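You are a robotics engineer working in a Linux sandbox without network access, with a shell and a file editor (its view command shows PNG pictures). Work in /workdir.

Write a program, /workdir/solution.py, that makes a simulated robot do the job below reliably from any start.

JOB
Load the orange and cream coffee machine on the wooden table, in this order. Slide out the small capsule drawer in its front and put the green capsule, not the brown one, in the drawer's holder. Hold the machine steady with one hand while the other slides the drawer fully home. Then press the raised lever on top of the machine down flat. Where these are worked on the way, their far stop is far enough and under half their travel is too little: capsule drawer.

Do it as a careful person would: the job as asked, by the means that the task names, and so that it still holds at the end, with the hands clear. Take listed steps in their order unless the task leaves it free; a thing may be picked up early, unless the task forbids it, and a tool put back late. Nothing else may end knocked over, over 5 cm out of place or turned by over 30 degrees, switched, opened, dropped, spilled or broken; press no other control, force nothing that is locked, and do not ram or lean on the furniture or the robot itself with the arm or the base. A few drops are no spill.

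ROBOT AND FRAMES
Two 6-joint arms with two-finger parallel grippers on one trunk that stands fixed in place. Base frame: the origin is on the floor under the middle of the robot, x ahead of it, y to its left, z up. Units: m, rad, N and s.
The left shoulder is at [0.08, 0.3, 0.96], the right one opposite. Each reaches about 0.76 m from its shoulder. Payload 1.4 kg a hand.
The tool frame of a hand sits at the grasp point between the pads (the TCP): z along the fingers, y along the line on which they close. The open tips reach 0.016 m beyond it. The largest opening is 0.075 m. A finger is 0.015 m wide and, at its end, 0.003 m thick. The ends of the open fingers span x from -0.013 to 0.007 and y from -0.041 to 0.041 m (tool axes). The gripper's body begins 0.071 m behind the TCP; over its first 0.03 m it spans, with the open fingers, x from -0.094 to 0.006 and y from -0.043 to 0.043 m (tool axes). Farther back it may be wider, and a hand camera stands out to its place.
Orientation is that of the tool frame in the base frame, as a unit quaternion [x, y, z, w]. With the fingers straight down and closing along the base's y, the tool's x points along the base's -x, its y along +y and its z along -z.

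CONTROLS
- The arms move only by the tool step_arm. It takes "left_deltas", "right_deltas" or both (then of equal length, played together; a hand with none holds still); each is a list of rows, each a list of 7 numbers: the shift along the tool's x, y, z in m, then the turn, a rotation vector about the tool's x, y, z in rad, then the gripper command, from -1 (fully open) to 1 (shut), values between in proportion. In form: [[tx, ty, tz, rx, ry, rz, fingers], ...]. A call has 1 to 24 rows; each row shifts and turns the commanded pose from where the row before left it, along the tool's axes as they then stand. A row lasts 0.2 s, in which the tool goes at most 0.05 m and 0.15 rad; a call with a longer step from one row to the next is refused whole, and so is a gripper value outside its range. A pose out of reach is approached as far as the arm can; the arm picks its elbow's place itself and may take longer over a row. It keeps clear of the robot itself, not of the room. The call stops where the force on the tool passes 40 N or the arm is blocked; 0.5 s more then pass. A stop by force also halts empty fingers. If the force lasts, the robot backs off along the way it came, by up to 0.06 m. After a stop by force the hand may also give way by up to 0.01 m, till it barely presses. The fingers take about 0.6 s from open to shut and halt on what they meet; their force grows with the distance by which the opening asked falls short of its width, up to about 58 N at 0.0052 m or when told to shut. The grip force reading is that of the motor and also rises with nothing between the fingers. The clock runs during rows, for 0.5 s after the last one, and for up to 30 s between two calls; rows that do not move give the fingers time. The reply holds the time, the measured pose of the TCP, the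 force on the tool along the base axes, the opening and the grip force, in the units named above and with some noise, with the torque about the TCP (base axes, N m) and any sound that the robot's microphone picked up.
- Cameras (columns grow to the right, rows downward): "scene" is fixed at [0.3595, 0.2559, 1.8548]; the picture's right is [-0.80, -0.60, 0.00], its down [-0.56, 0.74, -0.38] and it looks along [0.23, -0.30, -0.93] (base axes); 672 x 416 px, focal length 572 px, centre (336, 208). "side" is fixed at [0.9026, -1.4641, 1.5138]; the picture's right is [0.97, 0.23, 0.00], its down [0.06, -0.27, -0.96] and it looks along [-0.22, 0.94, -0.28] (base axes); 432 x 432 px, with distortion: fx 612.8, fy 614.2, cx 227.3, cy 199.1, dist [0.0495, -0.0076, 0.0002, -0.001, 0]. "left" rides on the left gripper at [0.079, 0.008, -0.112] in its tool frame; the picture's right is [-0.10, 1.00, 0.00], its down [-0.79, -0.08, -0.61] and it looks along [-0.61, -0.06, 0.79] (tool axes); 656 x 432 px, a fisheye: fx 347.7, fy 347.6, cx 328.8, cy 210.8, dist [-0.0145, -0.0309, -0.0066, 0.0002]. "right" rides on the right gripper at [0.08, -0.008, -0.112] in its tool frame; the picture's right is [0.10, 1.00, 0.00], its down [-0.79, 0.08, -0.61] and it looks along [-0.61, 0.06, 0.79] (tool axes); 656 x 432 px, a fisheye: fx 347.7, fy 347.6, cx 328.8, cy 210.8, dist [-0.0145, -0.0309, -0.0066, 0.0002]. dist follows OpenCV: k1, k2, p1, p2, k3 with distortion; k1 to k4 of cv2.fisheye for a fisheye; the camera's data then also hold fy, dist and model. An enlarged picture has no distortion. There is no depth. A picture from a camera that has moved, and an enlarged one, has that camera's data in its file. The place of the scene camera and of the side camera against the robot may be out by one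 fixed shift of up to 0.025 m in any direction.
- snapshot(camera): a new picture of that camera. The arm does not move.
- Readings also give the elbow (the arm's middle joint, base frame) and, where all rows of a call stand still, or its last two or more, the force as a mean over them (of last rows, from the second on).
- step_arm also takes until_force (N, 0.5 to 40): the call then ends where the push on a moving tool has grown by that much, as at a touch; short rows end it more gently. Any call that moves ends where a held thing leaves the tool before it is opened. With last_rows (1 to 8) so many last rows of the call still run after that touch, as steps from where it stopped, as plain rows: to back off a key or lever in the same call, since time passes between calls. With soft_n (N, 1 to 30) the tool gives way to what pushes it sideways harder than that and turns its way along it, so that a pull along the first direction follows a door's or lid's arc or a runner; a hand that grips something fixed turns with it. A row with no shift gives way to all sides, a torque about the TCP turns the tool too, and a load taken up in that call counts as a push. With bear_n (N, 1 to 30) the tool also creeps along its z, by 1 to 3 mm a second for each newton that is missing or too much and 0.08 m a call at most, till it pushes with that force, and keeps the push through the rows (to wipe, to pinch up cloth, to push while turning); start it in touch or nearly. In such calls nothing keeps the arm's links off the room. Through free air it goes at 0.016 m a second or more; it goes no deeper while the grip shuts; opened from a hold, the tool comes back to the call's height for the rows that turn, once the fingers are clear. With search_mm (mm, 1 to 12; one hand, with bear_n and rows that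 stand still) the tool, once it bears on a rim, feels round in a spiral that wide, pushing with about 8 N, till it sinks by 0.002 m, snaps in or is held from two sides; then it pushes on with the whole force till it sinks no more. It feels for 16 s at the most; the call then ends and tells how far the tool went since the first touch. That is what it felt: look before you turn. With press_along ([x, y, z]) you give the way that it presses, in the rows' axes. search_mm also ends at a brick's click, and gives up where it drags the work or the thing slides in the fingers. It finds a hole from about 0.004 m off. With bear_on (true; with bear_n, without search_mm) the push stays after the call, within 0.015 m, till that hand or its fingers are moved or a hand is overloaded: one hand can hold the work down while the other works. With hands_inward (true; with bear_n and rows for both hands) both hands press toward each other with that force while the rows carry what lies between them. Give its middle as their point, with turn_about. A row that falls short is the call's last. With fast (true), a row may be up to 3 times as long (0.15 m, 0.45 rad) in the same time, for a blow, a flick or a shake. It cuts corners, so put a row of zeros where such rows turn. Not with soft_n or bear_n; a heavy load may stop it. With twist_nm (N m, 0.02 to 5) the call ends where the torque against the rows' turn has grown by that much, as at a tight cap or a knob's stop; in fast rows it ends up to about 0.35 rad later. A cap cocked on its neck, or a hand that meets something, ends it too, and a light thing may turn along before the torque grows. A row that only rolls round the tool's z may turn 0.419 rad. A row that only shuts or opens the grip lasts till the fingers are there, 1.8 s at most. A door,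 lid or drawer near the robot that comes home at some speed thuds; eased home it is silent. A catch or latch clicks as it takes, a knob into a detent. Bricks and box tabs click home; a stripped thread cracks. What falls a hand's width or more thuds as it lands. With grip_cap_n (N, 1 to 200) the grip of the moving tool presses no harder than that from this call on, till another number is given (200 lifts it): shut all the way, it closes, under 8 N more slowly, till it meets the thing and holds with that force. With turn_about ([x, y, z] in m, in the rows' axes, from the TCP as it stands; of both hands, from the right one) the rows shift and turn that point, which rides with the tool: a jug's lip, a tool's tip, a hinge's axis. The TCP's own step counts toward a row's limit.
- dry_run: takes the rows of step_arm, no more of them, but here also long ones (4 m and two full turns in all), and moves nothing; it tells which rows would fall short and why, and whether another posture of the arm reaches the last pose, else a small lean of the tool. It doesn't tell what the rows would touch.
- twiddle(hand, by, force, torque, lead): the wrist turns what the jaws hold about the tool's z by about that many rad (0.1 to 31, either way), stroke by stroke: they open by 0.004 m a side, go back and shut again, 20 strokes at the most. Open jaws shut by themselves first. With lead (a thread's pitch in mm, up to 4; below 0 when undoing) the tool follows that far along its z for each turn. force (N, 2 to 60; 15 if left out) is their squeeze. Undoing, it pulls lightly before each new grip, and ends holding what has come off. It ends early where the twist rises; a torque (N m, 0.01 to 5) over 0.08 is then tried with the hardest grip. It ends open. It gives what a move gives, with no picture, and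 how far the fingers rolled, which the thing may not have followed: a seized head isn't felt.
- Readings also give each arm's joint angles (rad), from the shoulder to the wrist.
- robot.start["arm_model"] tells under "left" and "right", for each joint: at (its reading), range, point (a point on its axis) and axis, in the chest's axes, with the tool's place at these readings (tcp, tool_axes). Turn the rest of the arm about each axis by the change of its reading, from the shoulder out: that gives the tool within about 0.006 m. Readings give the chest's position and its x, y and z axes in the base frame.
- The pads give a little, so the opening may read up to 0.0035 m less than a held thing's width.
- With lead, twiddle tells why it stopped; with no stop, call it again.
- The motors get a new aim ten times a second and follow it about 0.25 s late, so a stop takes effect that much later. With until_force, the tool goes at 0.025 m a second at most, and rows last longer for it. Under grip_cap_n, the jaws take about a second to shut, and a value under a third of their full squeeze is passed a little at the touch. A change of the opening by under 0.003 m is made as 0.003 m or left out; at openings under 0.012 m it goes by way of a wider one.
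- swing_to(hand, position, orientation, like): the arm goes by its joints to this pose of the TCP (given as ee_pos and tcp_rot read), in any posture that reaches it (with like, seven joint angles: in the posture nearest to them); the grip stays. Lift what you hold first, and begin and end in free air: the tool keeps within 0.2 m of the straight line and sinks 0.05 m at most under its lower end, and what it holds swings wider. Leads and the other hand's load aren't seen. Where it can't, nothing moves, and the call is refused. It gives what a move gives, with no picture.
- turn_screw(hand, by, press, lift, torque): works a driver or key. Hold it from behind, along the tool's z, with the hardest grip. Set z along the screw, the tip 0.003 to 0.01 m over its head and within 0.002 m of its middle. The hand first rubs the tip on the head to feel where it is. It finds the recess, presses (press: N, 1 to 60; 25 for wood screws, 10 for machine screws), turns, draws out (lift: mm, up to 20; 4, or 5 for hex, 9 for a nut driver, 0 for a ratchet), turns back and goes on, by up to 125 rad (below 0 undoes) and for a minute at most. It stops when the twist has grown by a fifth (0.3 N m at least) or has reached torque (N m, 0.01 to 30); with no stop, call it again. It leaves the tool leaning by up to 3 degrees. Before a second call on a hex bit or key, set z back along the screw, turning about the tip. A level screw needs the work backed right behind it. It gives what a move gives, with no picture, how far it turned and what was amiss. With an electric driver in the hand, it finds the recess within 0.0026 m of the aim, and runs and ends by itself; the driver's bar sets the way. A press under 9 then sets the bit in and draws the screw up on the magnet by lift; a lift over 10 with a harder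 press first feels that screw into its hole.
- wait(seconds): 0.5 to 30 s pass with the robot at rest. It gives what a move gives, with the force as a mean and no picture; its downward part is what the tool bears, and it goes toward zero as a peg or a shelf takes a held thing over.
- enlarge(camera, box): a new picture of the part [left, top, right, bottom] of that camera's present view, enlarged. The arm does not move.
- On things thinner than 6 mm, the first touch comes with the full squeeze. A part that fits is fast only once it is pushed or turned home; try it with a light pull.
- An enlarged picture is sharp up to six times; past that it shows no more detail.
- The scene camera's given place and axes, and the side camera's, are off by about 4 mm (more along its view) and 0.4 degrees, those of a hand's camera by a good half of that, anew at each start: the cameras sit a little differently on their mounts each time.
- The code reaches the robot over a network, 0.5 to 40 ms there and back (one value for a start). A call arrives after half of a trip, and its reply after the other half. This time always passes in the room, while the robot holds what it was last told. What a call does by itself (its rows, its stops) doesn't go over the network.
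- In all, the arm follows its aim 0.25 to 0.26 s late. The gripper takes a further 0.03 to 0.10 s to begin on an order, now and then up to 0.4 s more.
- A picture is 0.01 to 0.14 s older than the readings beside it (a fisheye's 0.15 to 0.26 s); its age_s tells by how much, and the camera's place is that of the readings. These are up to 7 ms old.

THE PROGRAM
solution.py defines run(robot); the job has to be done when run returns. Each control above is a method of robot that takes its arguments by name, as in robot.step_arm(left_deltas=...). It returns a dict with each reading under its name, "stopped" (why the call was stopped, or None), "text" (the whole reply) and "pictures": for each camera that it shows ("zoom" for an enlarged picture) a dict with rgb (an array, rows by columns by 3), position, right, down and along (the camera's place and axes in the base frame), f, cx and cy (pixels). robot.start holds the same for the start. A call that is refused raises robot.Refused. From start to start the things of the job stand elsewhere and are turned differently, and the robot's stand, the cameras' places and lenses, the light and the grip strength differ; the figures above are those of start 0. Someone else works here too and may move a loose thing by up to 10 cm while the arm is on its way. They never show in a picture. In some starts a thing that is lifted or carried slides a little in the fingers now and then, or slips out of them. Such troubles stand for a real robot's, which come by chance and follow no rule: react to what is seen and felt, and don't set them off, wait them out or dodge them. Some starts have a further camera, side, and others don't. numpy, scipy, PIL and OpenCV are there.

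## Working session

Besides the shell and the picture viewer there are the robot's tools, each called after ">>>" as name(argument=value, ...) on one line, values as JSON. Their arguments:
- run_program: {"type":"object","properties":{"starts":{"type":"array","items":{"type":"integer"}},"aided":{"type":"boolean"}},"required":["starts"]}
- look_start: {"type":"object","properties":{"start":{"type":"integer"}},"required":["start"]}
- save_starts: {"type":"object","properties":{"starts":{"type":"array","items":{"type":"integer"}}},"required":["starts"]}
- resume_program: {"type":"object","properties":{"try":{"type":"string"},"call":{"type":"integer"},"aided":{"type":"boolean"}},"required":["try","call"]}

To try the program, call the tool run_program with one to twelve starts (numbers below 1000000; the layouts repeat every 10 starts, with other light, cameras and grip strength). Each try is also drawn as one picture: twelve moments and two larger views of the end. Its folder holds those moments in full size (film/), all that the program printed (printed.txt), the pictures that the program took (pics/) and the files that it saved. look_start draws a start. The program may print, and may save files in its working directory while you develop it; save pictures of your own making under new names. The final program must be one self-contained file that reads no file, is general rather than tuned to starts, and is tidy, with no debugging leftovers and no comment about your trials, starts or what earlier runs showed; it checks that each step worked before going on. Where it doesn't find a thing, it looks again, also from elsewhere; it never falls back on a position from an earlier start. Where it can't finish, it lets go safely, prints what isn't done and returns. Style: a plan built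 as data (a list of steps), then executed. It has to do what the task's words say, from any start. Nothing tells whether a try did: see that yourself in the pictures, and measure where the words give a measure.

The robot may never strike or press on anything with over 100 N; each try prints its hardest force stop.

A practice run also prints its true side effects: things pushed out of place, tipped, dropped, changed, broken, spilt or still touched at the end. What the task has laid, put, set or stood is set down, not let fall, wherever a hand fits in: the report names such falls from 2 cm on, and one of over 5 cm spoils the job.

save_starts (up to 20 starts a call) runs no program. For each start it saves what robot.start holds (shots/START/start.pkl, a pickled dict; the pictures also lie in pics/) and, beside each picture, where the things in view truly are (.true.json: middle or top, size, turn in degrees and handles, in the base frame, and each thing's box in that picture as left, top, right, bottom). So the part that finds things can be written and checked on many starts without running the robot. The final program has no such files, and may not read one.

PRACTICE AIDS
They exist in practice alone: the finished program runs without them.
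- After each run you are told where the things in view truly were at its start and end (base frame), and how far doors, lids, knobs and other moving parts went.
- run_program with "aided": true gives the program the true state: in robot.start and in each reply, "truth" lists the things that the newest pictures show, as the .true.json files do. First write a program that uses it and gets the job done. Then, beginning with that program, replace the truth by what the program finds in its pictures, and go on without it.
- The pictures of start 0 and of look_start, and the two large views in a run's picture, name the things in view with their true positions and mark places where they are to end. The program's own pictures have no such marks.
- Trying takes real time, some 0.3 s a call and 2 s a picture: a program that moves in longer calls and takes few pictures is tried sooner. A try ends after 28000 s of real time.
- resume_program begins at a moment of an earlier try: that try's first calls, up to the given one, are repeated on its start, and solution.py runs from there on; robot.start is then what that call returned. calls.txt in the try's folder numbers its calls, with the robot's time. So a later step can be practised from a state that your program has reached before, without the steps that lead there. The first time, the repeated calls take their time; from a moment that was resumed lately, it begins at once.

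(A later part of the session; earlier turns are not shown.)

```bash
cd /workdir && wc -l src/*.py && cat src/e_qhandling.py
```

```text
  189 src/a_shapes.py
  174 src/b_vision.py
  170 src/c_arm.py
  275 src/d_world.py
   81 src/e_planner.py
  170 src/e_qhandling.py
  413 src/f_job.py
   46 src/g_plan.py
 1518 total


PINCH = np.array([-0.003, 0.0, 0.005])   # the middle of the pads, in the tool's frame
GRASP_OPENING = 0.058
GRASP_TILTS = rad([45, 35, 25, 12, 0, -12, -24, -35])
GRASP_TURNS = rad(sorted(range(-105, 106, 15), key=abs))
LYING = rad(78)                          # of a lying capsule's axis from upright
BUT_DRAWER = [part for part in MACHINE if part.group != DRAWER]

# The heading of a grasp counts from the axis of a lying capsule, else from the base's x.
Grasp = namedtuple("Grasp", "arm heading tilt")


def lies(capsule):
    return abs(capsule[2, 2]) < 0.7


def facing(capsule):
    return np.arctan2(capsule[1, 2], capsule[0, 2]) if lies(capsule) else 0.0


def lean_of(in_hand):
    """The tilt of the hand at which the held capsule is upright."""
    return np.arctan2(-in_hand[0, 2], -in_hand[2, 2])


class Handling:
    """Plans how the capsule gets to the holder: directly, or by way of a place on the table."""

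    def __init__(self, world, planner, arms, free_places):
        self.world, self.planner, self.arms = world, planner, arms
        self.places = self.handy(free_places)
        self.seatable, self.takeable = {}, {}
        self.tried = []

    def handy(self, places):
        """Some of these places, spread out, that are near a shoulder and away from the drawer."""
        tab, chosen = apply(self.world.frame(), TAB + (TRAVEL, 0, 0)), []

        def effort(place):
            reach = min(abs(norm((place - arm.pivots[1])[:2]) - 0.33) for arm in self.arms)
            return reach + max(0.0, 0.2 - norm((place - tab)[:2]))

        for place in sorted(places, key=effort):
            if all(norm(place - other) > 0.06 for other in chosen):
                chosen.append(place)
        return chosen[:8]

    def seat(self):
        """The capsule's pose in the holder of the open drawer."""
        return self.world.frame() @ pose(HOLDER + (max(self.world.value[SLIDE], OUT), 0, HALF_HEIGHT))

    def in_drawer(self, capsule):
        return norm(capsule[:3, 3] - self.seat()[:3, 3]) < 0.06

    def under_drawer(self, capsule):
        x, y, z = apply(inv(self.seat()), capsule[:3, 3])
        return -0.02 < x < 0.09 and abs(y) < 0.07 and z < -0.1

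    def pinch(self, capsule, grasp):
        """The tool pose of a grasp: at the rim if the capsule is upright, else near its middle."""
        axis = capsule[:3, 2]
        if axis[2] > 0.7:
            offset = 0.0125 * axis
        else:
            offset = 0.006 * abs(np.cos(grasp.heading)) * axis + 0.004 * UP if lies(capsule) else 0.008 * UP
            offset = offset + 0.006 * self.in_drawer(capsule) * UP
        return hand_pose(capsule[:3, 3] + offset, facing(capsule) + grasp.heading, grasp.tilt) @ pose(-PINCH)

    def held(self, capsule, grasp):
        """The capsule's pose in the tool's frame, once the fingers have turned it square to themselves."""
        if lies(capsule):
            grasp = grasp._replace(heading=np.round(grasp.heading / rad(90)) * rad(90))
        return inv(self.pinch(capsule, grasp)) @ capsule

    def grasps(self, capsule):
        """All grasps with their demerits, those that strain the wrist least first."""
        options = []
        for arm in self.arms:
            bearing = arm.bearing(capsule[:3, 3])
            headings = [(bearing + turn, 0.0) for turn in GRASP_TURNS]
            if lies(capsule):
                headings = [(rad(square + askew), abs(askew) / 60) for square in (0, 90, 180, 270)
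                            for askew in (0, -20, 20)]
            for (heading, demerit), tilt in itertools.product(headings, GRASP_TILTS):
                turn = abs(wrapped(facing(capsule) + heading - bearing))
                demerit += 0.15 * turn + 0.3 * max(0, abs(bearing) - 0.6) + 0.1 * self.arms.index(arm)
                demerit += 0.2 * sum(old.arm is arm and abs(wrapped(heading - old.heading)) < 0.4 for old in self.tried)
                if turn < rad(125):
                    options.append((demerit, Grasp(arm, heading, tilt)))
        return sorted(options, key=lambda option: option[0])

    def rate(self, capsule, grasp):
        """The rating of a grasp and the way to it; below 0 if something would hide the capsule from the hand."""
        tool = self.pinch(capsule, grasp)
        sight = np.linspace(capsule[:3, 3], (backed(tool, 0.05) @ grasp.arm.mount)[:3, 3], 20)
        if any(norm(sight - place, axis=1).min() < 0.035 for place in self.world.clutter):
            return -1.0
        parts = BUT_DRAWER if self.in_drawer(capsule) else MACHINE
        return self.planner.rate(grasp.arm, [backed(tool, way) for way in (0, 0.04, 0.08)], GRASP_OPENING, parts)

    def seating(self, arm, in_hand):
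        """(rating, tool pose) of the best way to stand the held capsule in the holder."""
        lean, level = lean_of(in_hand), inv(in_hand)
        if abs(in_hand[1, 2]) > 0.5 or not rad(20) < lean < rad(98):
            return UNREACHABLE, None
        level = pose(turn=(np.pi / 2 - np.arctan2(level[1, 1], level[0, 1])) * UP) @ level
        level = pose(turn=(0, max(0.0, lean - rad(80)), 0)) @ level
        options = []
        for swing in rad(np.arange(-50, 51, 10)):
            tool = pose(self.seat()[:3, 3], (self.world.heading + swing) * UP) @ level
            rating = self.planner.rate(arm, [tool, raised(tool, 0.06)], GRASP_OPENING, BUT_DRAWER)
            options.append((rating - 0.2 * abs(swing), tool))
        return max(options, key=lambda option: option[0])

    def direct_grasps(self, capsule, least):
        """(merit, grasp) of the grasps, rated at least so well, with which the capsule can be seated."""
        for demerit, grasp in self.grasps(capsule):
            in_hand = self.held(capsule, grasp)
            key = (grasp.arm, round(lean_of(in_hand), 1), abs(in_hand[1, 2]) > 0.5)
            if key not in self.seatable:
                self.seatable[key] = self.seating(grasp.arm, in_hand)[0]
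            if self.seatable[key] > 0.3 and (rating := self.rate(capsule, grasp)) > least:
                yield rating + self.seatable[key] - demerit - 0.5 * abs(key[1] - rad(45)), grasp

    def can_be_taken(self, index, angle, heading):
        """Whether a capsule at one of the places, its axis at this angle toward heading, has a direct grasp."""
        key = (index, angle, round(wrapped(heading) / rad(15)) if angle else 0)
        if key not in self.takeable:
            capsule = pose(self.places[index] + 0.016 * UP, key[2] * rad(15) * UP) @ pose(turn=(0, angle, 0))
            self.takeable[key] = any(merit > 0.9 for merit, _ in self.direct_grasps(capsule, 0.5))
        return self.takeable[key]

    def setting_down(self, arm, in_hand):
        """(demerit, tool pose) that leaves the held capsule on the table, fit for a direct grasp; or None."""
        options = []
        for tilt, angle in itertools.product(GRASP_TILTS, (0.0, LYING)):
            axis = (hand_pose((0, 0, 0), 0.0, tilt) @ in_hand)[:3, 2]
            slant = abs(np.arctan2(norm(axis[:2]), axis[2]) - angle)
            if slant < rad(26):
                options.append((0.5 * angle + slant, tilt, angle))
        for (demerit, tilt, angle), turn, (index, place) in itertools.product(
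                sorted(options)[:4], GRASP_TURNS, enumerate(self.places)):
            tool = hand_pose((0, 0, 0), arm.bearing(place) + turn, tilt)
            corners = apply(tool @ in_hand, np.vstack([part.corners for part in CAPSULE]))
            tool[:3, 3] = place + 0.002 * UP - (*corners.mean(0)[:2], corners[:, 2].min())
            if (self.can_be_taken(index, angle, facing(tool @ in_hand))
                    and self.planner.rate(arm, [tool, backed(tool, 0.06)], GRASP_OPENING) > 0.4):
                return demerit, tool
        return None

    def indirect_grasps(self, capsule, least):
        """(merit, grasp) of the grasps with which the capsule can be righted or moved to a better place."""
        kinds = set()
        for demerit, grasp in self.grasps(capsule):
            in_hand = self.held(capsule, grasp)
            kind = (grasp.arm, *np.round(in_hand[:3, 2], 1))
            if kind not in kinds and (rating := self.rate(capsule, grasp)) > least:
                kinds.add(kind)
                if setting := self.setting_down(grasp.arm, in_hand):
                    yield rating - demerit - setting[0], grasp

    def choose(self, capsule):
        """The best grasp: a direct one if there is any, and a cramped one only if there is no other; or None."""
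        if self.world.gap_to_clutter(capsule[None, :3, 3]) == 0:
            self.world.beside_bulk = None   # the capsule shows on top of what seemed bulky, so that is flat
        for least, kind in itertools.product((0.4, 0.0), (self.direct_grasps, self.indirect_grasps)):
            if options := list(kind(capsule, least)):
                return max(options, key=lambda option: option[0])[1]
        return None
```

```bash
cd /workdir && cat src/f_job.py
```

```text
# ---------------------------------------------------------------- the steps

KNOB_GRIP = np.array([0.166, 0.0, 0.003])   # in the lever's frame
TAB_TILT = rad(52)
KNOB_TILTS = rad([50, 90])                  # of the hand on the flat and on the raised lever
CAPSULE_GRIP, HANDLE_GRIP = 12, 35
HOLD_FORCE, MOST_LEVER_FORCE = 8.0, 30.0
SLIDES = (SLIDE, np.linspace(0, TRAVEL, 19))
ANGLES = (ANGLE, np.linspace(0, RAISED, 19))
LOW_ANGLES = (ANGLE, rad(np.linspace(0, 33, 23)))
SEARCH_PLACES = [(0.22, 0.0), (0.32, 0.15), (0.32, -0.15), (0.10, 0.17), (0.10, -0.17)]   # in the machine's frame


class Job:
    """The steps and their checks. The worker moves drawer and lever, the helper steadies the machine."""

    def __init__(self, robot):
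        self.world = World(robot)
        self.planner = Planner(self.world)
        self.worker = self.helper = self.carrier = self.handling = None
        self.in_hand = self.taken_at = None   # the capsule in the tool's frame, and the tool when it took it
        self.holding = self.loaded = False
        self.tab_grip = 0.0                   # how far the tool is in front of the drawer's origin

    def at(self, group, point, tilt, swing=0.0):
        """A tool pose at a point of the machine, facing its front but for a swing to the side."""
        return hand_pose(apply(self.world.frame(group), point), self.world.heading + swing, tilt)

    def at_tab(self, out=0.0):
        return self.at(DRAWER, TAB + (out, 0, 0), TAB_TILT)

    def at_knob(self, angle):
        """The tool pose that pinches the ends of the lever's knob when the lever stands at this angle."""
        knob = apply(pose(PIVOT, (0, -angle, 0)), KNOB_GRIP)
        return self.at(BODY, knob, np.interp(angle, (0, RAISED), KNOB_TILTS)) @ pose(-PINCH)

    def survey(self, arm, scan=None):
        """Look at the machine from well in front of it, which also calibrates this arm."""
        views = [backed(self.at(DRAWER, TAB + (0, 0, 0.01), rad(50), swing), 0.11)
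                 for swing in -arm.outward * rad([0, 15, 30, 45, 60])]
        self.planner.travel(arm, max(views, key=lambda view: self.planner.rate(arm, [view])))
        self.world.look_at_machine(arm.side, scan)

    def overview(self, scan):
        """Look at the machine from above with the hands out of the way, or else from the front."""
        self.clear_hands()
        try:
            self.world.look_at_machine("scene", scan)
        except Trouble:
            self.survey(self.worker, scan)

    # The machine

    def find_machine(self):
        world = self.world
        found = world.find_machine("scene")
        for arm in world.arms.values():
            if not found:
                arm.move(arm.lookout)
                found = world.find_machine(arm.side)
                arm.move(arm.home)
        require(found, "the coffee machine is not to be seen")
        poses = [self.at_tab(), self.at_tab(TRAVEL), self.at_knob(RAISED), self.at_knob(0)]
        reach = {arm: self.planner.reach(arm, poses) for arm in self.world.arms.values()}
        self.helper, self.worker = sorted(reach, key=reach.get)
        self.overview(SLIDES)

    def check_reach(self):
        require(self.planner.reach(self.worker, [self.at_tab()]) > 0, "the drawer is out of reach")

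    def hold_machine(self):
        """Press the helper's shut fingertips on the machine's top, between the lever and the side."""
        arm, world = self.helper, self.world
        parts = [part for part in MACHINE if part.group != BODY or part.high[2] > TOP]

        def spot(x, tilt, swing):
            return backed(self.at(BODY, (x, -0.038 * arm.outward, TOP + 0.004), tilt, swing), 0.016)

        def merit(choice):
            poses = [spot(*choice), raised(spot(*choice), 0.03)]
            return self.planner.rate(arm, poses, 0.0, parts, 2 * ROOM) - 0.1 * choice[1]

        self.planner.go_home(self.worker)
        self.survey(arm)
        arm.shut(HANDLE_GRIP)
        choices = itertools.product((0.02, 0.04), rad([45, 55, 65]), -arm.outward * rad([40, 55, 70, 85]))
        choice = max(choices, key=merit)
        for distance in (0.07, 0.01):
            self.planner.travel(arm, backed(raised(spot(*choice), 0.025), distance))
            world.look_at_machine(arm.side)
        arm.settle(raised(spot(*choice), 0.008), tolerance=0.003)
        self.holding = True
        arm.move(raised(spot(*choice), -0.005), shift=0.006, touching=True)
        arm.press(spot(*choice), -HOLD_FORCE * UP, HOLD_FORCE, shift=0.012)

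    def check_held(self):
        """The fingertips have to be on the top, which stops them well short of their command."""
        arm = self.helper
        x, y, z = apply(inv(self.world.frame()) @ arm.tool, (0, 0, 0.016))
        require(abs(x - 0.03) < 0.04 and abs(y) < 0.06 and abs(z - TOP) < 0.02
                and difference(arm.aim, arm.tool_at(arm.reading))[2] > 0.02, "the hand does not bear on the machine")

    def release_machine(self):
        if self.holding:
            self.holding = False
            self.helper.relax()
            self.helper.move(backed(raised(self.helper.tool, 0.025), 0.04))
            self.planner.go_home(self.helper)
            self.helper.open()

    # The drawer

    def held_slide(self):
        return apply(inv(self.world.frame()), self.worker.tool[:3, 3])[0] - self.tab_grip

    def grip_tab(self):
        arm = self.worker
        self.survey(arm)
        self.planner.travel(arm, backed(self.at_tab(), 0.045))
        self.world.look_at_machine(arm.side)
        arm.settle(self.at_tab())
        arm.shut(HANDLE_GRIP)
        require(0.038 < arm.opening < 0.05, f"the fingers have not got the drawer's tab ({arm.opening:.3f} m open)")
        self.tab_grip += self.held_slide() - self.world.value[SLIDE]

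    def slide(self, to, done):
        """Move the gripped drawer to stand out by this much, pushing harder until done() says so."""
        arm, world = self.worker, self.world
        start, way = arm.tool, to - self.held_slide()
        for lead in np.arange(0, 0.045, 0.004):
            arm.move(pose((way + np.sign(way) * lead) * world.frame()[:3, 0]) @ start, shift=0.006, touching=True)
            if done():
                break
        arm.relax()
        world.value[SLIDE] = np.clip(self.held_slide(), 0, TRAVEL)

    def leave_tab(self):
        self.worker.open()
        self.worker.move(backed(self.worker.tool, 0.05))

    def drawer_is_out(self):
        return self.world.value[SLIDE] > OUT

    def open_drawer(self):
        """Pull the drawer out of its catch, see that the machine has stayed behind, and pull on."""
        world = self.world
        self.grip_tab()
        for to in (0.018, TRAVEL - 0.001, TRAVEL - 0.001):
            if self.held_slide() < to - 0.004:
                self.slide(to, lambda: self.held_slide() > to - 0.002)
                world.look_at_machine(self.worker.side)
                world.value[SLIDE] = np.clip(self.held_slide(), 0, TRAVEL)
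                require(world.value[SLIDE] > 0.006, "the drawer sticks in its catch")
        self.leave_tab()

    def check_drawer_pulled(self):
        require(self.drawer_is_out(), f"the drawer is out by only {self.world.value[SLIDE]:.3f} m")

    def check_drawer_out(self):
        self.overview(SLIDES)
        self.check_drawer_pulled()

    def shut_drawer(self):
        world = self.world
        self.grip_tab()
        clicks = world.clicks
        if self.held_slide() > 0.02:
            self.slide(0.012, lambda: self.held_slide() < 0.016)
        self.check_held()
        self.slide(-0.005, lambda: world.clicks > clicks or self.held_slide() < -0.010)
        self.leave_tab()

    def check_drawer_in(self):
        require(self.world.value[SLIDE] < 0.003, "the drawer does not go home")

    def check_drawer_home(self):
        self.overview(SLIDES)
        require(self.world.value[SLIDE] < 0.002, f"the drawer stands out by {self.world.value[SLIDE]:.3f} m")

    # The capsule

    def sightings(self, things):
        """Look for the capsule: from above at the small things and round the machine, then with the hands."""
        world = self.world
        points = [apply(world.frame(), (*place, HALF_HEIGHT)) for place in SEARCH_PLACES]
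        for point in [*(things[:4] - HALF_HEIGHT * UP), self.handling.seat()[:3, 3]]:
            yield world.look_for_capsule("scene", point, 0.05)
        for point in points:
            yield world.look_for_capsule("scene", point, 0.12)
        for point in points:
            views = [(arm, hand_pose(point, arm.bearing(point) + turn, rad(50)) @ pose((0, 0, -0.22), (0, rad(38), 0)))
                     for turn in GRASP_TURNS[:9] for arm in world.arms.values()]
            arm, view = max(views, key=lambda entry: self.planner.rate(entry[0], entry[1:]))
            self.planner.travel(arm, view)
            found = world.look_for_capsule(arm.side, point, 0.16)
            self.planner.go_home(arm)
            yield found

    def find_capsule(self):
        world, tried = self.world, self.handling.tried if self.handling else []
        self.clear_hands()
        things, free_places = world.scan_table()
        self.handling = Handling(world, self.planner, [self.worker, self.helper], free_places)
        self.handling.tried = tried
        world.capsule = next((found for found in self.sightings(things) if found is not None), None)
        require(world.capsule is not None, "the green capsule is not to be seen")
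        world.clutter = [place for place in things if norm((place - world.capsule[:3, 3])[:2]) > 0.03]

    def check_found(self):
        """A capsule that has fallen into the holder and stands well there may stay."""
        self.loaded = self.handling.in_drawer(self.world.capsule) and self.stands_in_holder()

    def capsule_is_in(self):
        return self.loaded

    def capsule_is_free(self):
        return not self.handling.under_drawer(self.world.capsule) or self.handling.choose(self.world.capsule)

    def free_capsule(self):
        """Push the drawer out of the way, move the capsule from under it, and pull the drawer out again."""
        for action in (self.hold_machine, self.shut_drawer, self.release_machine,
                       self.find_capsule, self.lift_capsule, self.set_down,
                       self.hold_machine, self.open_drawer, self.release_machine, self.find_capsule):
            action()

    def approach(self, grasp):
        """Close in on the capsule, looking as the hand goes; tells whether it lay as expected."""
        world, arm = self.world, grasp.arm
        for distance in (0.08, 0.05, 0.03):
            expected = world.capsule
            self.planner.travel(arm, backed(self.handling.pinch(expected, grasp), distance))
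            if self.handling.in_drawer(expected):
                world.look_at_machine(arm.side)
                continue
            world.capsule = world.look_for_capsule(arm.side, expected[:3, 3], distance + 0.02)
            require(world.capsule is not None, "the capsule is not seen where it was")
            change = world.capsule - expected
            if norm(change[:3, 3]) > 0.3 * distance or norm(change[:3, 2]) > 0.4:
                return False
        return True

    def lift_capsule(self):
        world, arm = self.world, None
        for _ in range(5):
            grasp = self.handling.choose(world.capsule)
            require(grasp, "there is no room to take the capsule")
            self.handling.tried.append(grasp)
            if grasp.arm is not arm:
                arm = grasp.arm
                self.planner.go_home(arm.other)
                self.survey(arm)
                arm.open(GRASP_OPENING)
            if self.approach(grasp):
                arm.settle(self.handling.pinch(world.capsule, grasp), shift=0.01)
                arm.shut(CAPSULE_GRIP)
                self.check_opening(arm)
                self.handling.tried.clear()
                self.carrier, self.in_hand, self.taken_at = arm, self.handling.held(world.capsule, grasp), arm.tool
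                arm.move(raised(arm.tool, 0.015), backed(raised(arm.tool, 0.015), 0.05), shift=0.012)
                return self.check_in_hand()
        raise Trouble("the capsule does not stay in its place")

    def set_down(self):
        """Set the held capsule on the table where it is easy to take, or else back where it was."""
        arm = self.carrier
        setting, tool = self.handling.setting_down(arm, self.in_hand), raised(self.taken_at, 0.002)
        if setting and self.planner.way_to(arm, backed(raised(setting[1], 0.015), 0.03)):
            tool = setting[1]
        self.planner.travel(arm, backed(raised(tool, 0.015), 0.03))
        arm.move(raised(tool, 0.012), tool, shift=0.006)
        arm.open(GRASP_OPENING)
        self.carrier = None
        arm.move(backed(arm.tool, 0.08), shift=0.015)
        arm.open()

    def take_capsule(self):
        """Pick the capsule up, after righting it or moving it on the table where that is needed."""
        for _ in range(5):
            self.lift_capsule()
            if self.handling.seating(self.carrier, self.in_hand)[0] > 0.2:
                return
            self.set_down()
            self.find_capsule()
        raise Trouble("the capsule can't be taken in a way that suits the holder")

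    def check_opening(self, arm):
        require(0.024 < arm.opening < 0.043, f"the capsule is not in the fingers ({arm.opening:.3f} m open)")

    def check_in_hand(self):
        """Make sure that the capsule is in the fingers, and see how it sits there now."""
        arm, world = self.carrier, self.world
        self.check_opening(arm)
        view = world.view(arm.side, apply(arm.tool, self.in_hand[:3, 3]), 0.045, fingers=False)
        guesses = [arm.tool @ pose(PINCH, (0, turn, 0)) @ pose(-PINCH) @ self.in_hand for turn in (0, -0.4, 0.4)]
        found = world.best_capsule(view, [(guess, [0.005] * 3 + [0.15] * 3) for guess in guesses])
        require(found is not None, "the capsule is not seen in the fingers")
        self.in_hand = inv(arm.tool) @ found

    def seating_pose(self):
        rating, tool = self.handling.seating(self.carrier, self.in_hand)
        require(rating > 0, "the capsule has slid too far in the fingers")
        return tool

    def set_capsule(self):
        arm = self.carrier
        self.planner.travel(arm, raised(self.seating_pose(), 0.06))
        for height in (0.024, 0.019):
            self.check_in_hand()
            self.world.look_at_machine(arm.side)
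            tool = self.seating_pose()
            arm.settle(raised(tool, height), shift=0.008)
        arm.move(raised(tool, 0.009), shift=0.005)
        arm.move(raised(tool, 0.003), shift=0.005)
        arm.open(GRASP_OPENING)
        self.carrier = None
        arm.move(raised(arm.tool, 0.04), shift=0.012)
        arm.open()

    def stands_in_holder(self):
        self.planner.go_home(self.helper)
        self.survey(self.worker)
        seat = self.handling.seat()
        view = self.world.view(self.worker.side, seat[:3, 3], 0.05)
        found, overlap = self.world.fit_capsule(view, seat, (0.003, 0.003, 0.006, 0.2, 0.2, 0.001))
        return overlap > 0.45 and abs(found[2, 3] - seat[2, 3]) < 0.005 and found[2, 2] > np.cos(rad(15))

    def check_seated(self):
        require(self.stands_in_holder(), "the capsule does not stand in the holder")

    # The lever

    def held_angle(self):
        x, _, z = apply(inv(self.world.frame()) @ self.worker.tool, PINCH) - PIVOT
        return np.arctan2(z, x) - np.arctan2(KNOB_GRIP[2], KNOB_GRIP[0])

    def look_at_lever(self):
        """A steep lever shows its angle from above, a low one from the front."""
        self.overview(ANGLES)
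        self.survey(self.worker, LOW_ANGLES if self.world.value[ANGLE] < rad(28) else None)

    def grip_knob(self):
        world, arm = self.world, self.worker
        self.look_at_lever()
        for distance in (0.07, 0.035):
            self.planner.travel(arm, backed(self.at_knob(world.value[ANGLE]), distance))
            world.look_at_knob(arm.side)
        arm.settle(self.at_knob(world.value[ANGLE]))
        arm.shut(HANDLE_GRIP)
        require(0.038 < arm.opening < 0.05, f"the fingers have not got the lever's knob (opening {arm.opening:.3f} m)")

    def press_lever(self):
        """Work the pinched knob down in short strokes, each just hard enough to gain a few degrees.

        Under one long push the soft arm would slam the lever down as soon as it gives.
        """
        world, arm = self.world, self.worker
        self.grip_knob()
        force, angle, clicks, stalls = 4.0, self.held_angle(), world.clicks, 0
        while force < MOST_LEVER_FORCE and arm.opening > 0.035 and stalls < (1 if world.clicks > clicks else 6):
            forward = min(force * np.sin(angle), 2 + 0.25 * force)   # more would tip the machine
            push = world.frame()[:3, :3] @ (forward, 0, -np.sqrt(force ** 2 - forward ** 2))
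            arm.press(self.at_knob(angle), push, lasting=4.0, shift=0.04)
            gain, angle = np.degrees(angle - self.held_angle()), self.held_angle()
            force = max(2.0, force + np.clip(0.6 * (2.2 - gain), -5, 1.3))
            stalls += angle < rad(6) and gain < 1
        world.value[ANGLE] = max(angle, 0.0)
        arm.relax()
        arm.open()
        arm.move(backed(arm.tool, 0.05))

    def check_lever_flat(self):
        self.look_at_lever()
        angle = np.degrees(self.world.value[ANGLE])
        require(angle < 3, f"the lever stands at {angle:.0f} degrees")

    # Letting go

    def clear_hands(self):
        for arm in self.world.arms.values():
            self.planner.go_home(arm)

    def check_clear(self):
        for arm in self.world.arms.values():
            require(self.planner.clearance(arm, arm.joints, arm.opening) > ROOM, f"the {arm.side} hand is not clear")

    def free_hand(self, arm):
        """Take the pressure off a hand, open it and draw it back."""
        arm.relax()
        if arm is self.helper and self.holding:
            self.release_machine()
        elif arm.grip > -1:
            arm.open()
            arm.move(backed(arm.tool, 0.04))

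    def put_back(self):
        """Set the capsule down if it is still between the fingers."""
        self.carrier.shut(CAPSULE_GRIP)
        if self.carrier.opening > 0.024:
            self.set_down()

    def let_go(self):
        """Set down what is held and draw both hands back, as far as each of these moves succeeds."""
        moves = [self.put_back] if self.carrier else []
        if self.worker:
            moves += [lambda: self.free_hand(self.worker), lambda: self.free_hand(self.helper), self.clear_hands]
        for move in moves:
            try:
                move()
            except (Trouble, ValueError, cv2.error) as trouble:
                print(f"While letting go: {trouble}.")
        self.carrier = None
```

```bash
cd /workdir && cat src/a_shapes.py src/c_arm.py src/e_planner.py src/g_plan.py
```

```text
"""Load the capsule coffee machine: drawer out, green capsule in, drawer home, lever down.

The machine and the capsule are found by fitting solid models to the edges in the pictures.
The fits of the machine also calibrate the arms, so moves are planned in true coordinates.
The job is the list of steps in PLAN at the end of this file.

Poses are 4 x 4 matrices. The machine's frame lies on the table under its middle, with x out
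of its front and z up. The capsule's frame lies in its middle, with z toward its foil lid.
"""
import itertools
from collections import Counter, namedtuple

import cv2
import numpy as np
from scipy.ndimage import map_coordinates, maximum_filter
from scipy.spatial import cKDTree

inv = np.linalg.inv
norm = np.linalg.norm
rad = np.radians
UP = np.array([0.0, 0.0, 1.0])
SIDES = ("left", "right")


class Trouble(Exception):
    """A step has not worked; the message says what was seen or felt."""


def require(condition, complaint):
    if not condition:
        raise Trouble(complaint)


# ---------------------------------------------------------------- poses

def pose(position=(0, 0, 0), turn=(0, 0, 0)):
    matrix = np.eye(4)
    matrix[:3, :3] = cv2.Rodrigues(np.array(turn, float))[0]
    matrix[:3, 3] = position
    return matrix


def pose_from_axes(position, axes):
    u, _, vt = np.linalg.svd(np.array(axes, float).T)
    matrix = pose(position)
    matrix[:3, :3] = u @ vt
    return matrix


def turn_of(matrix):
    return cv2.Rodrigues(np.ascontiguousarray(matrix[:3, :3]))[0].ravel()


def apply(matrix, points):
    return np.asarray(points) @ matrix[:3, :3].T + matrix[:3, 3]


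def nudged(matrix, change):
    """The pose shifted by change[:3] and turned by change[3:] about its own origin."""
    result = pose(turn=change[3:]) @ matrix
    result[:3, 3] = matrix[:3, 3] + change[:3]
    return result


def difference(start, end):
    """The change that nudges one pose to another."""
    return np.r_[end[:3, 3] - start[:3, 3], turn_of(end[:3, :3] @ start[:3, :3].T)]


def line(start, end, shift, turn):
    """Poses from start (left out) to end, in steps of at most this shift and turn."""
    change = difference(start, end)
    count = max(1, int(np.ceil(max(norm(change[:3]) / shift, norm(change[3:]) / turn))))
    return [nudged(start, change * (k + 1) / count) for k in range(count)]


def raised(matrix, height):
    return pose(height * UP) @ matrix


def backed(matrix, distance):
    return matrix @ pose((0, 0, -distance))


def hand_pose(position, heading, tilt):
    """A tool pose whose fingers lean by tilt from straight down toward heading."""
    return pose(position, heading * UP) @ pose(turn=(0, np.pi - tilt, 0))


def wrapped(angle):
    return (angle + np.pi) % (2 * np.pi) - np.pi


# ---------------------------------------------------------------- shapes

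# A convex solid: the hull of its corners, grown by its rounding. Parts of one group move together.
Part = namedtuple("Part", "group paint low high corners rounding")


def block(xs, ys, zs):
    return np.array(list(itertools.product(xs, ys, zs)), float)


def box(group, paint, xs, ys, zs, rounding=0.0):
    low, high = np.sort([xs, ys, zs], axis=1).T
    return Part(group, paint, low, high, block(*zip(low + rounding, high - rounding)), rounding)


def drum(group, paint, centre, ends, radii, axis=2):
    angles = np.linspace(0, 2 * np.pi, 32, endpoint=False)
    circle = np.c_[np.cos(angles), np.sin(angles)]
    corners = np.vstack([np.insert(centre + radius * circle, axis, end, axis=1)
                         for end, radius in zip(ends, np.broadcast_to(radii, 2))])
    return Part(group, paint, corners.min(0), corners.max(0), corners, 0.0)


BODY, DRAWER, LEVER, LOOSE = range(4)
TRAVEL = 0.072
OUT = TRAVEL - 0.009                     # from here on the holder is clear of the machine
RAISED = rad(54.5)
TOP = 0.2433
PIVOT = (-0.0274, 0.0, 0.252)
TAB = np.array([0.160, 0.0, 0.178])      # in the drawer's frame
HOLDER = np.array([0.091, 0.0, 0.174])   # the holder's floor, in the drawer's frame
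BUTTONS = [(0.0925, -0.039), (0.0925, 0.039)]
KNOB = box(LEVER, "dark", (0.150, 0.1806), (-0.022, 0.022), (-0.005, 0.011), 0.006)
MACHINE = [
    box(BODY, "dark", (-0.152, 0.152), (-0.064, 0.064), (0.0, 0.0215), 0.006),
    box(BODY, "orange", (-0.050, 0.0306), (-0.0613, 0.0613), (0.022, 0.160), 0.006),
    box(BODY, "orange", (-0.050, 0.1278), (-0.0627, 0.0627), (0.1504, 0.167), 0.004),
    box(BODY, "orange", (-0.050, 0.1278), (-0.0627, -0.045), (0.167, 0.2135), 0.004),
    box(BODY, "orange", (-0.050, 0.1278), (0.045, 0.0627), (0.167, 0.2135), 0.004),
    box(BODY, "vague", (-0.045, 0.116), (-0.047, 0.047), (0.167, 0.2135)),
    box(BODY, "vague", (-0.155, -0.055), (-0.060, 0.060), (0.022, 0.235)),
    box(BODY, "vague", (0.070, 0.100), (-0.012, 0.012), (0.130, 0.150)),
    box(BODY, "cream", (-0.0452, 0.1276), (-0.062, 0.062), (0.2135, TOP), 0.008),
    *[drum(BODY, "dark", centre, (TOP, 0.247), 0.0107) for centre in BUTTONS],
    box(DRAWER, "dark", (0.1296, 0.1376), (-0.044, 0.044), (0.1664, 0.190), 0.002),
    box(DRAWER, "steel", (0.1376, 0.171), (-0.0222, 0.0222), (0.1732, 0.183), 0.003),
    box(DRAWER, "dark", (0.045, 0.1296), (-0.0418, 0.0418), (0.167, 0.1713), 0.001),
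    drum(DRAWER, "dark", HOLDER[:2], (0.1713, 0.187), 0.0265),
    drum(LEVER, "dark", (0.0, 0.0), (-0.0217, 0.0217), 0.0076, axis=1),
    box(LEVER, "vague", (0.0, 0.150), (-0.017, 0.017), (-0.005, 0.005), 0.002),
    KNOB,
]

HALF_HEIGHT = 0.0145
RIM = 0.0195
CAPSULE = [
    drum(LOOSE, "green", (0.0, 0.0), (-HALF_HEIGHT, 0.0115), (0.015, 0.018)),
    drum(LOOSE, "green", (0.0, 0.0), (0.0115, HALF_HEIGHT), RIM),
    drum(LOOSE, "foil", (0.0, 0.0), (HALF_HEIGHT, HALF_HEIGHT + 0.0002), 0.017),
]

FULL_OPENING = 0.075
TRUNK = box(0, "dark", (-0.15, 0.17), (-0.42, 0.42), (-0.20, -0.07))   # about the chest


def finger_hulls(opening):
    """Convex pieces of the fingers and their rail, in the tool's frame."""
    tip = block((0.006, -0.010), (0.0, 0.004), (0.016,))
    middle = np.array([(0.006, 0.0, -0.035), (0.006, 0.026, -0.035), (-0.040, 0.0, -0.035)])
    root = np.array([(0.006, 0.0, -0.072), (0.006, 0.040, -0.060), (0.006, 0.040, -0.072),
                     (-0.094, 0.0, -0.066), (-0.094, 0.020, -0.066)])
    fingers = [(np.vstack(piece) + (0, opening / 2, 0)) * (1, sign, 1)
               for piece in ((tip, middle), (middle, root)) for sign in (-1, 1)]
    return fingers + [block((-0.094, 0.008), (-0.048, 0.048), (-0.100, -0.068))]


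WRIST_HULLS = [block((-0.085, -0.005), (-0.035, 0.035), (-0.17, -0.10)),
               block((-0.095, 0.000), (-0.040, 0.040), (-0.27, -0.17)),
               block((0.065, 0.100), (-0.020, 0.020), (-0.135, -0.105)),
               block((0.000, 0.070), (-0.008, 0.008), (-0.128, -0.112))]


def skin(hulls):
    """Points spread over convex pieces, for clearance tests."""
    points = list(hulls)
    for hull in hulls:
        first, second = [hull[index] for index in np.triu_indices(len(hull), 1)]
        points += [first + share * (second - first) for share in (0.25, 0.5, 0.75)]
    return np.vstack(points)


def distance_to(part, points):
    """Signed distance from the nearest of these points to the part's bounding box."""
    outside = np.maximum(part.low - points, points - part.high)
    return (norm(np.maximum(outside, 0), axis=1) + np.minimum(outside.max(1), 0)).min()


# ---------------------------------------------------------------- arms

JOINTS = [0, 1, 3, 4, 5, 6]
FRICTION_LAG = np.array([3.5, 11.0, 8.0, 7.0, 6.0, 6.0]) * 1e-3   # rad by which a joint trails its command
STIFFNESS = np.array([80.0, 80.0, 80.0, 10.0, 10.0, 10.0])        # N m per rad of a joint's command
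MOST_LEAD = 0.06   # how far beyond the tool its command may stay; with much more the arm counts as blocked


class Arm:
    """One arm: kinematics, readings and moves, in coordinates corrected by the world's belief."""

    def __init__(self, world, side):
        self.world, self.side = world, side
        model = world.robot.start["arm_model"][side]
        self.rest, self.limits = [np.array(model[key])[JOINTS] for key in ("at", "range")]
        self.pivots = apply(world.chest, np.array(model["point"])[JOINTS])
        axes = np.array(model["axis"])[JOINTS] @ world.chest[:3, :3].T
        self.axes = axes / norm(axes, axis=1)[:, None]
        self.rest_tool = world.chest @ pose_from_axes(model["tcp"], model["tool_axes"])
        self.read(world.robot.start)
        self.aim, self.lag, self.grip = self.tool_at(self.reading), np.zeros(6), -1.0
        self.outward = np.sign(self.pivots[0, 1])
        self.home = hand_pose(self.pivots[1] + (0.225, self.outward * 0.085, 0.04), self.outward * rad(20), rad(35))
        self.lookout = hand_pose(self.pivots[1] + (0.30, 0, 0.25), -self.outward * rad(45), rad(20))
        self.mount = inv(self.tool_at(self.reading)) @ camera_pose(world.robot.start["pictures"][side])

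    def read(self, reply):
        self.reading = np.array(reply[f"{self.side}_joint angles"])[JOINTS]
        self.opening = reply[f"{self.side}_width"]
        self.force = np.array(reply.get(f"{self.side}_mean force", reply[f"{self.side}_wrist_force"]))

    def links(self, joints):
        frames = [np.eye(4)]
        for pivot, axis, angle in zip(self.pivots, self.axes, joints - self.rest):
            turn = pose(turn=axis * angle)
            turn[:3, 3] = pivot - turn[:3, :3] @ pivot
            frames.append(frames[-1] @ turn)
        return np.array(frames)

    def tool_at(self, joints):
        return self.links(joints)[-1] @ self.rest_tool

    def pivots_at(self, links):
        return np.einsum("nij,nj->ni", links[:-1, :3, :3], self.pivots) + links[:-1, :3, 3]

    @property
    def other(self):
        return self.world.arms[SIDES[self.side == SIDES[0]]]

    @property
    def joints(self):
        return self.reading + self.world.value[ERRORS[self.side]]

    @property
    def tool(self):
        return self.tool_at(self.joints)

    def bearing(self, point):
        """The heading from the shoulder to a point."""
        return np.arctan2(*(point[:2] - self.pivots[0, :2])[::-1])

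    def slopes(self, links):
        """The tool's shift and turn per rad of each joint."""
        axes = np.einsum("nij,nj->ni", links[:-1, :3, :3], self.axes)
        return np.c_[np.cross(axes, (links[-1] @ self.rest_tool)[:3, 3] - self.pivots_at(links)), axes]

    def solve(self, goal, joints):
        """Joint angles near the given ones that put the tool at goal, or None."""
        weights = (1, 1, 1, 0.3, 0.3, 0.3)
        for _ in range(40):
            links = self.links(joints)
            error = difference(links[-1] @ self.rest_tool, goal) * weights
            if norm(error) < 1e-4:
                return joints
            slopes = self.slopes(links) * weights
            step = np.linalg.solve(slopes @ slopes.T + 1e-5 * np.eye(6), slopes @ error)
            joints = np.clip(joints + step * min(1.0, 0.4 / np.abs(step).max()), *self.limits.T)
        return None

    def leeway(self, joints):
        """How far the posture is from the joints' limits and from a stretched elbow, in rad."""
        upper, fore = np.diff(self.pivots_at(self.links(joints))[1:4], axis=0)
        bend = np.arccos(upper @ fore / norm(upper) / norm(fore))
        return min(bend - 0.2, *(joints - self.limits[:, 0]), *(self.limits[:, 1] - joints))

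    def hulls(self, joints, opening):
        """Convex pieces of the fingers, the wrist and the forearm, in the base frame."""
        links = self.links(joints)
        hand = [apply(links[-1] @ self.rest_tool, hull) for hull in finger_hulls(opening) + WRIST_HULLS]
        star = 0.05 * np.vstack([np.eye(3), -np.eye(3)])
        pivots = self.pivots_at(links)
        return hand + [np.vstack([pivots[k] + star, pivots[k + 1] + star]) for k in (2, 3)]

    def posture(self, goal, near):
        joints = self.solve(goal, near)
        require(joints is not None, f"the {self.side} arm does not reach where it has to go")
        return joints

    def rows(self, joints, shift):
        """Rows that command these true joint angles, and one in which the arm catches up."""
        rows = []
        for aim in line(self.aim, self.tool_at(self.reading + joints - self.joints), shift, min(0.13, 6 * shift)):
            step = inv(self.aim) @ aim
            rows.append([*step[:3, 3], *turn_of(step), self.grip])
            self.aim = aim
        return rows + self.still()

    def play(self, rows, **options):
        for first in range(0, len(rows), 24):
            part = np.array(rows[first:first + 24], float).tolist()
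            stopped = self.world.call("step_arm", **{f"{self.side}_deltas": part}, **options)["stopped"]
            if stopped:
                self.lag, self.aim = np.zeros(6), self.tool_at(self.reading)
                raise Trouble(f"the {self.side} arm {stopped}")

    def still(self, count=1):
        return [[0, 0, 0, 0, 0, 0, self.grip]] * count

    def move(self, *goals, shift=0.03, touching=False, allowance=1.0):
        """Go through these poses, allowing for the joints' lag. In free air, re-anchor the command after it."""
        rows, joints = [], self.joints
        for goal in goals:
            before, joints = joints, self.posture(goal, joints)
            lag = np.clip(self.lag + 3 * (joints - before), -FRICTION_LAG, FRICTION_LAG)
            rows += self.rows(joints + self.lag + allowance * (lag - self.lag), shift)
            self.lag = lag
        self.play(rows)
        if not touching:
            self.aim = self.tool_at(self.reading + self.lag)

    def press(self, place, force, lasting, shift):
        """Press at this pose with a force (N) for a moment, and stay there with at most `lasting` N."""
        joints = self.posture(place, self.joints)
        slopes = self.slopes(self.links(joints))[:, :3]
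        lead = slopes @ force / STIFFNESS
        share = min(1.0, lasting / norm(force), MOST_LEAD / norm(lead @ slopes))
        self.play(self.rows(joints + lead, shift) + self.still() + self.rows(joints + share * lead, shift))

    def settle(self, goal, tolerance=0.002, shift=0.015):
        """Go to a pose nearby and correct what the soft joints leave, more gently after an overshoot."""
        allowance, miss = 1.0, difference(self.tool, goal)[:3]
        for _ in range(5):
            self.move(goal, shift=shift, allowance=allowance)
            before, miss = miss, difference(self.tool, goal)[:3]
            require(norm(miss) < 0.016, f"the {self.side} hand is held up {norm(miss):.3f} m from its place")
            if norm(miss) < tolerance:
                break
            if miss @ before < 0:
                allowance *= 0.7

    def relax(self):
        """Take the strain out of the joints, so that the tool no longer pushes."""
        self.lag = np.zeros(6)
        self.move(self.tool, shift=0.015, touching=True)

    def open(self, opening=FULL_OPENING):
        self.grip = 1 - 2 * opening / FULL_OPENING
        for _ in range(4):
            self.play(self.still(3))
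            if self.opening > opening - 0.006:
                break

    def shut(self, force):
        self.grip = 1.0
        for _ in range(5):
            before = self.opening
            self.play(self.still(2), grip_cap_n=force)
            if abs(self.opening - before) < 0.001:
                break

# ---------------------------------------------------------------- planning

ROOM = 0.02   # clearance that counts as ample
UNREACHABLE = -9.0
DETOURS = [np.r_[step, 0, 0, 0] * size for size in (0.06, 0.12) for step in block((-1, 0), (0, -1, 1), (0, 1, -1))]


class Planner:
    """Tests poses for reach and clearance, and moves the arms between them."""

    def __init__(self, world):
        self.world = world

    def clearance(self, arm, joints, opening, parts=MACHINE):
        world = self.world
        hulls = arm.hulls(joints, opening)
        points = skin(hulls)
        local = [apply(inv(frame), points) for frame in machine_frames(world.value)]
        gaps = [distance_to(part, local[part.group]) for part in parts]
        gaps += [2 * (points[:, 2].min() - world.value[2]), distance_to(TRUNK, apply(inv(world.chest), points))]
        other = cKDTree(skin(arm.other.hulls(arm.other.joints, arm.other.opening)))
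        gaps += [world.gap_to_clutter(points), other.query(points, distance_upper_bound=0.1)[0].min() - 0.02]
        return min(gaps)

    def reach(self, arm, poses):
        """The least leeway of the arm's joints at these poses."""
        postures = [arm.solve(goal, arm.rest) for goal in poses]
        return min(UNREACHABLE if joints is None else arm.leeway(joints) for joints in postures)

    def ratings(self, arm, poses, opening, parts=MACHINE, room=ROOM):
        """For each pose 1 where room and reach are ample, and below 0 where it can't be taken."""
        ratings, joints = np.full(len(poses), UNREACHABLE), arm.rest
        for k, goal in enumerate(poses):
            joints = arm.solve(goal, joints)
            if joints is None:
                break
            ratings[k] = min(1.0, (arm.leeway(joints) - 0.05) / 0.2, self.clearance(arm, joints, opening, parts) / room)
        return ratings

    def rate(self, arm, poses, opening=FULL_OPENING, parts=MACHINE, room=ROOM):
        return self.ratings(arm, poses, opening, parts, room).min()

    def route(self, arm, start, goal):
        """The stops of the first route that keeps clear of everything known, else of the clearest; or None."""
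        high = self.world.value[2] + 0.30
        back, ahead = backed(start, 0.08), backed(goal, 0.08)
        up, over = [raised(end, max(0.03, high - end[2, 3])) for end in (start, goal)]
        routes = [[], [ahead], [back], [back, ahead], [up, over], [arm.home], [back, arm.home], [back, arm.home, ahead]]
        for change in DETOURS:
            via = nudged(start, difference(start, goal) / 2 + change)
            routes += [[via], [back, via, ahead]]
        best, best_stops = -0.8, None
        for route in routes:
            stops = [start, *route, goal]
            way = [start] + [step for a, b in zip(stops, stops[1:]) for step in line(a, b, 0.02, 0.12)]
            ratings, growth = self.ratings(arm, way, arm.opening), 0.3 * np.arange(len(way))
            wanted = np.minimum(1.0, np.minimum(ratings[0] + growth, ratings[-1] + growth[::-1]))
            margin = (ratings - wanted).min() if ratings[-1] > UNREACHABLE else UNREACHABLE
            if margin > best:
                best, best_stops = margin, stops[1:]
            if best > -0.25:
                break
        return best_stops

    def way_to(self, arm, goal):
        """The stops on the way to a pose, if need be by the arm's home; or None."""
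        if direct := self.route(arm, arm.tool, goal):
            return direct
        there = self.route(arm, arm.tool, arm.home)
        onward = there and self.route(arm, arm.home, goal)
        return onward and there + onward

    def travel(self, arm, goal):
        stops = self.way_to(arm, goal)
        require(stops, f"the {arm.side} arm finds no clear way")
        arm.move(*stops)

    def go_home(self, arm):
        if norm(difference(arm.tool, arm.home)[:3]) > 0.04:
            self.travel(arm, arm.home)


# ---------------------------------------------------------------- the plan

# A step is left out where `unless` holds. After trouble the hands let go, the machine is sought
# anew, and the job goes on from so many steps `back`.
Step = namedtuple("Step", "name act check back tries unless", defaults=[None])
PLAN = [
    Step("find the coffee machine", Job.find_machine, Job.check_reach, 0, 3),
    Step("steady the machine", Job.hold_machine, Job.check_held, 0, 4, Job.drawer_is_out),
    Step("slide the drawer out", Job.open_drawer, Job.check_drawer_pulled, 1, 3, Job.drawer_is_out),
    Step("take the hands off", Job.release_machine, Job.check_drawer_out, 2, 3),
    Step("find the green capsule", Job.find_capsule, Job.check_found, 0, 3),
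    Step("get the capsule out from under the drawer", Job.free_capsule, Job.check_drawer_out, 4, 3, Job.capsule_is_free),
    Step("pick up the green capsule", Job.take_capsule, Job.check_in_hand, 5, 8, Job.capsule_is_in),
    Step("put the capsule in the holder", Job.set_capsule, Job.check_seated, 6, 6, Job.capsule_is_in),
    Step("hold the machine steady", Job.hold_machine, Job.check_held, 0, 4),
    Step("slide the drawer home", Job.shut_drawer, Job.check_drawer_in, 1, 3),
    Step("let go of the machine", Job.release_machine, Job.check_drawer_home, 2, 3),
    Step("press the lever flat", Job.press_lever, Job.check_lever_flat, 0, 4),
    Step("take the hands clear", Job.clear_hands, Job.check_clear, 0, 3),
]


def run(robot):
    job = Job(robot)
    failures = Counter()
    index, troubled = 0, False
    while index < len(PLAN):
        step = PLAN[index]
        try:
            if troubled and index > 0:
                job.find_machine()
            if not (step.unless and step.unless(job)):
                step.act(job)
                step.check(job)
            index, troubled = index + 1, False
        except (Trouble, ValueError, cv2.error) as trouble:
            print(f"Could not {step.name}: {trouble}.")
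            job.let_go()
            failures[step] += 1
            if failures[step] == step.tries:
                print("Not done:", "; ".join(left.name for left in PLAN[index:]))
                return
            index, troubled = index - step.back, True
    print("Done: the capsule is in, the drawer is home and the lever is flat.")
```

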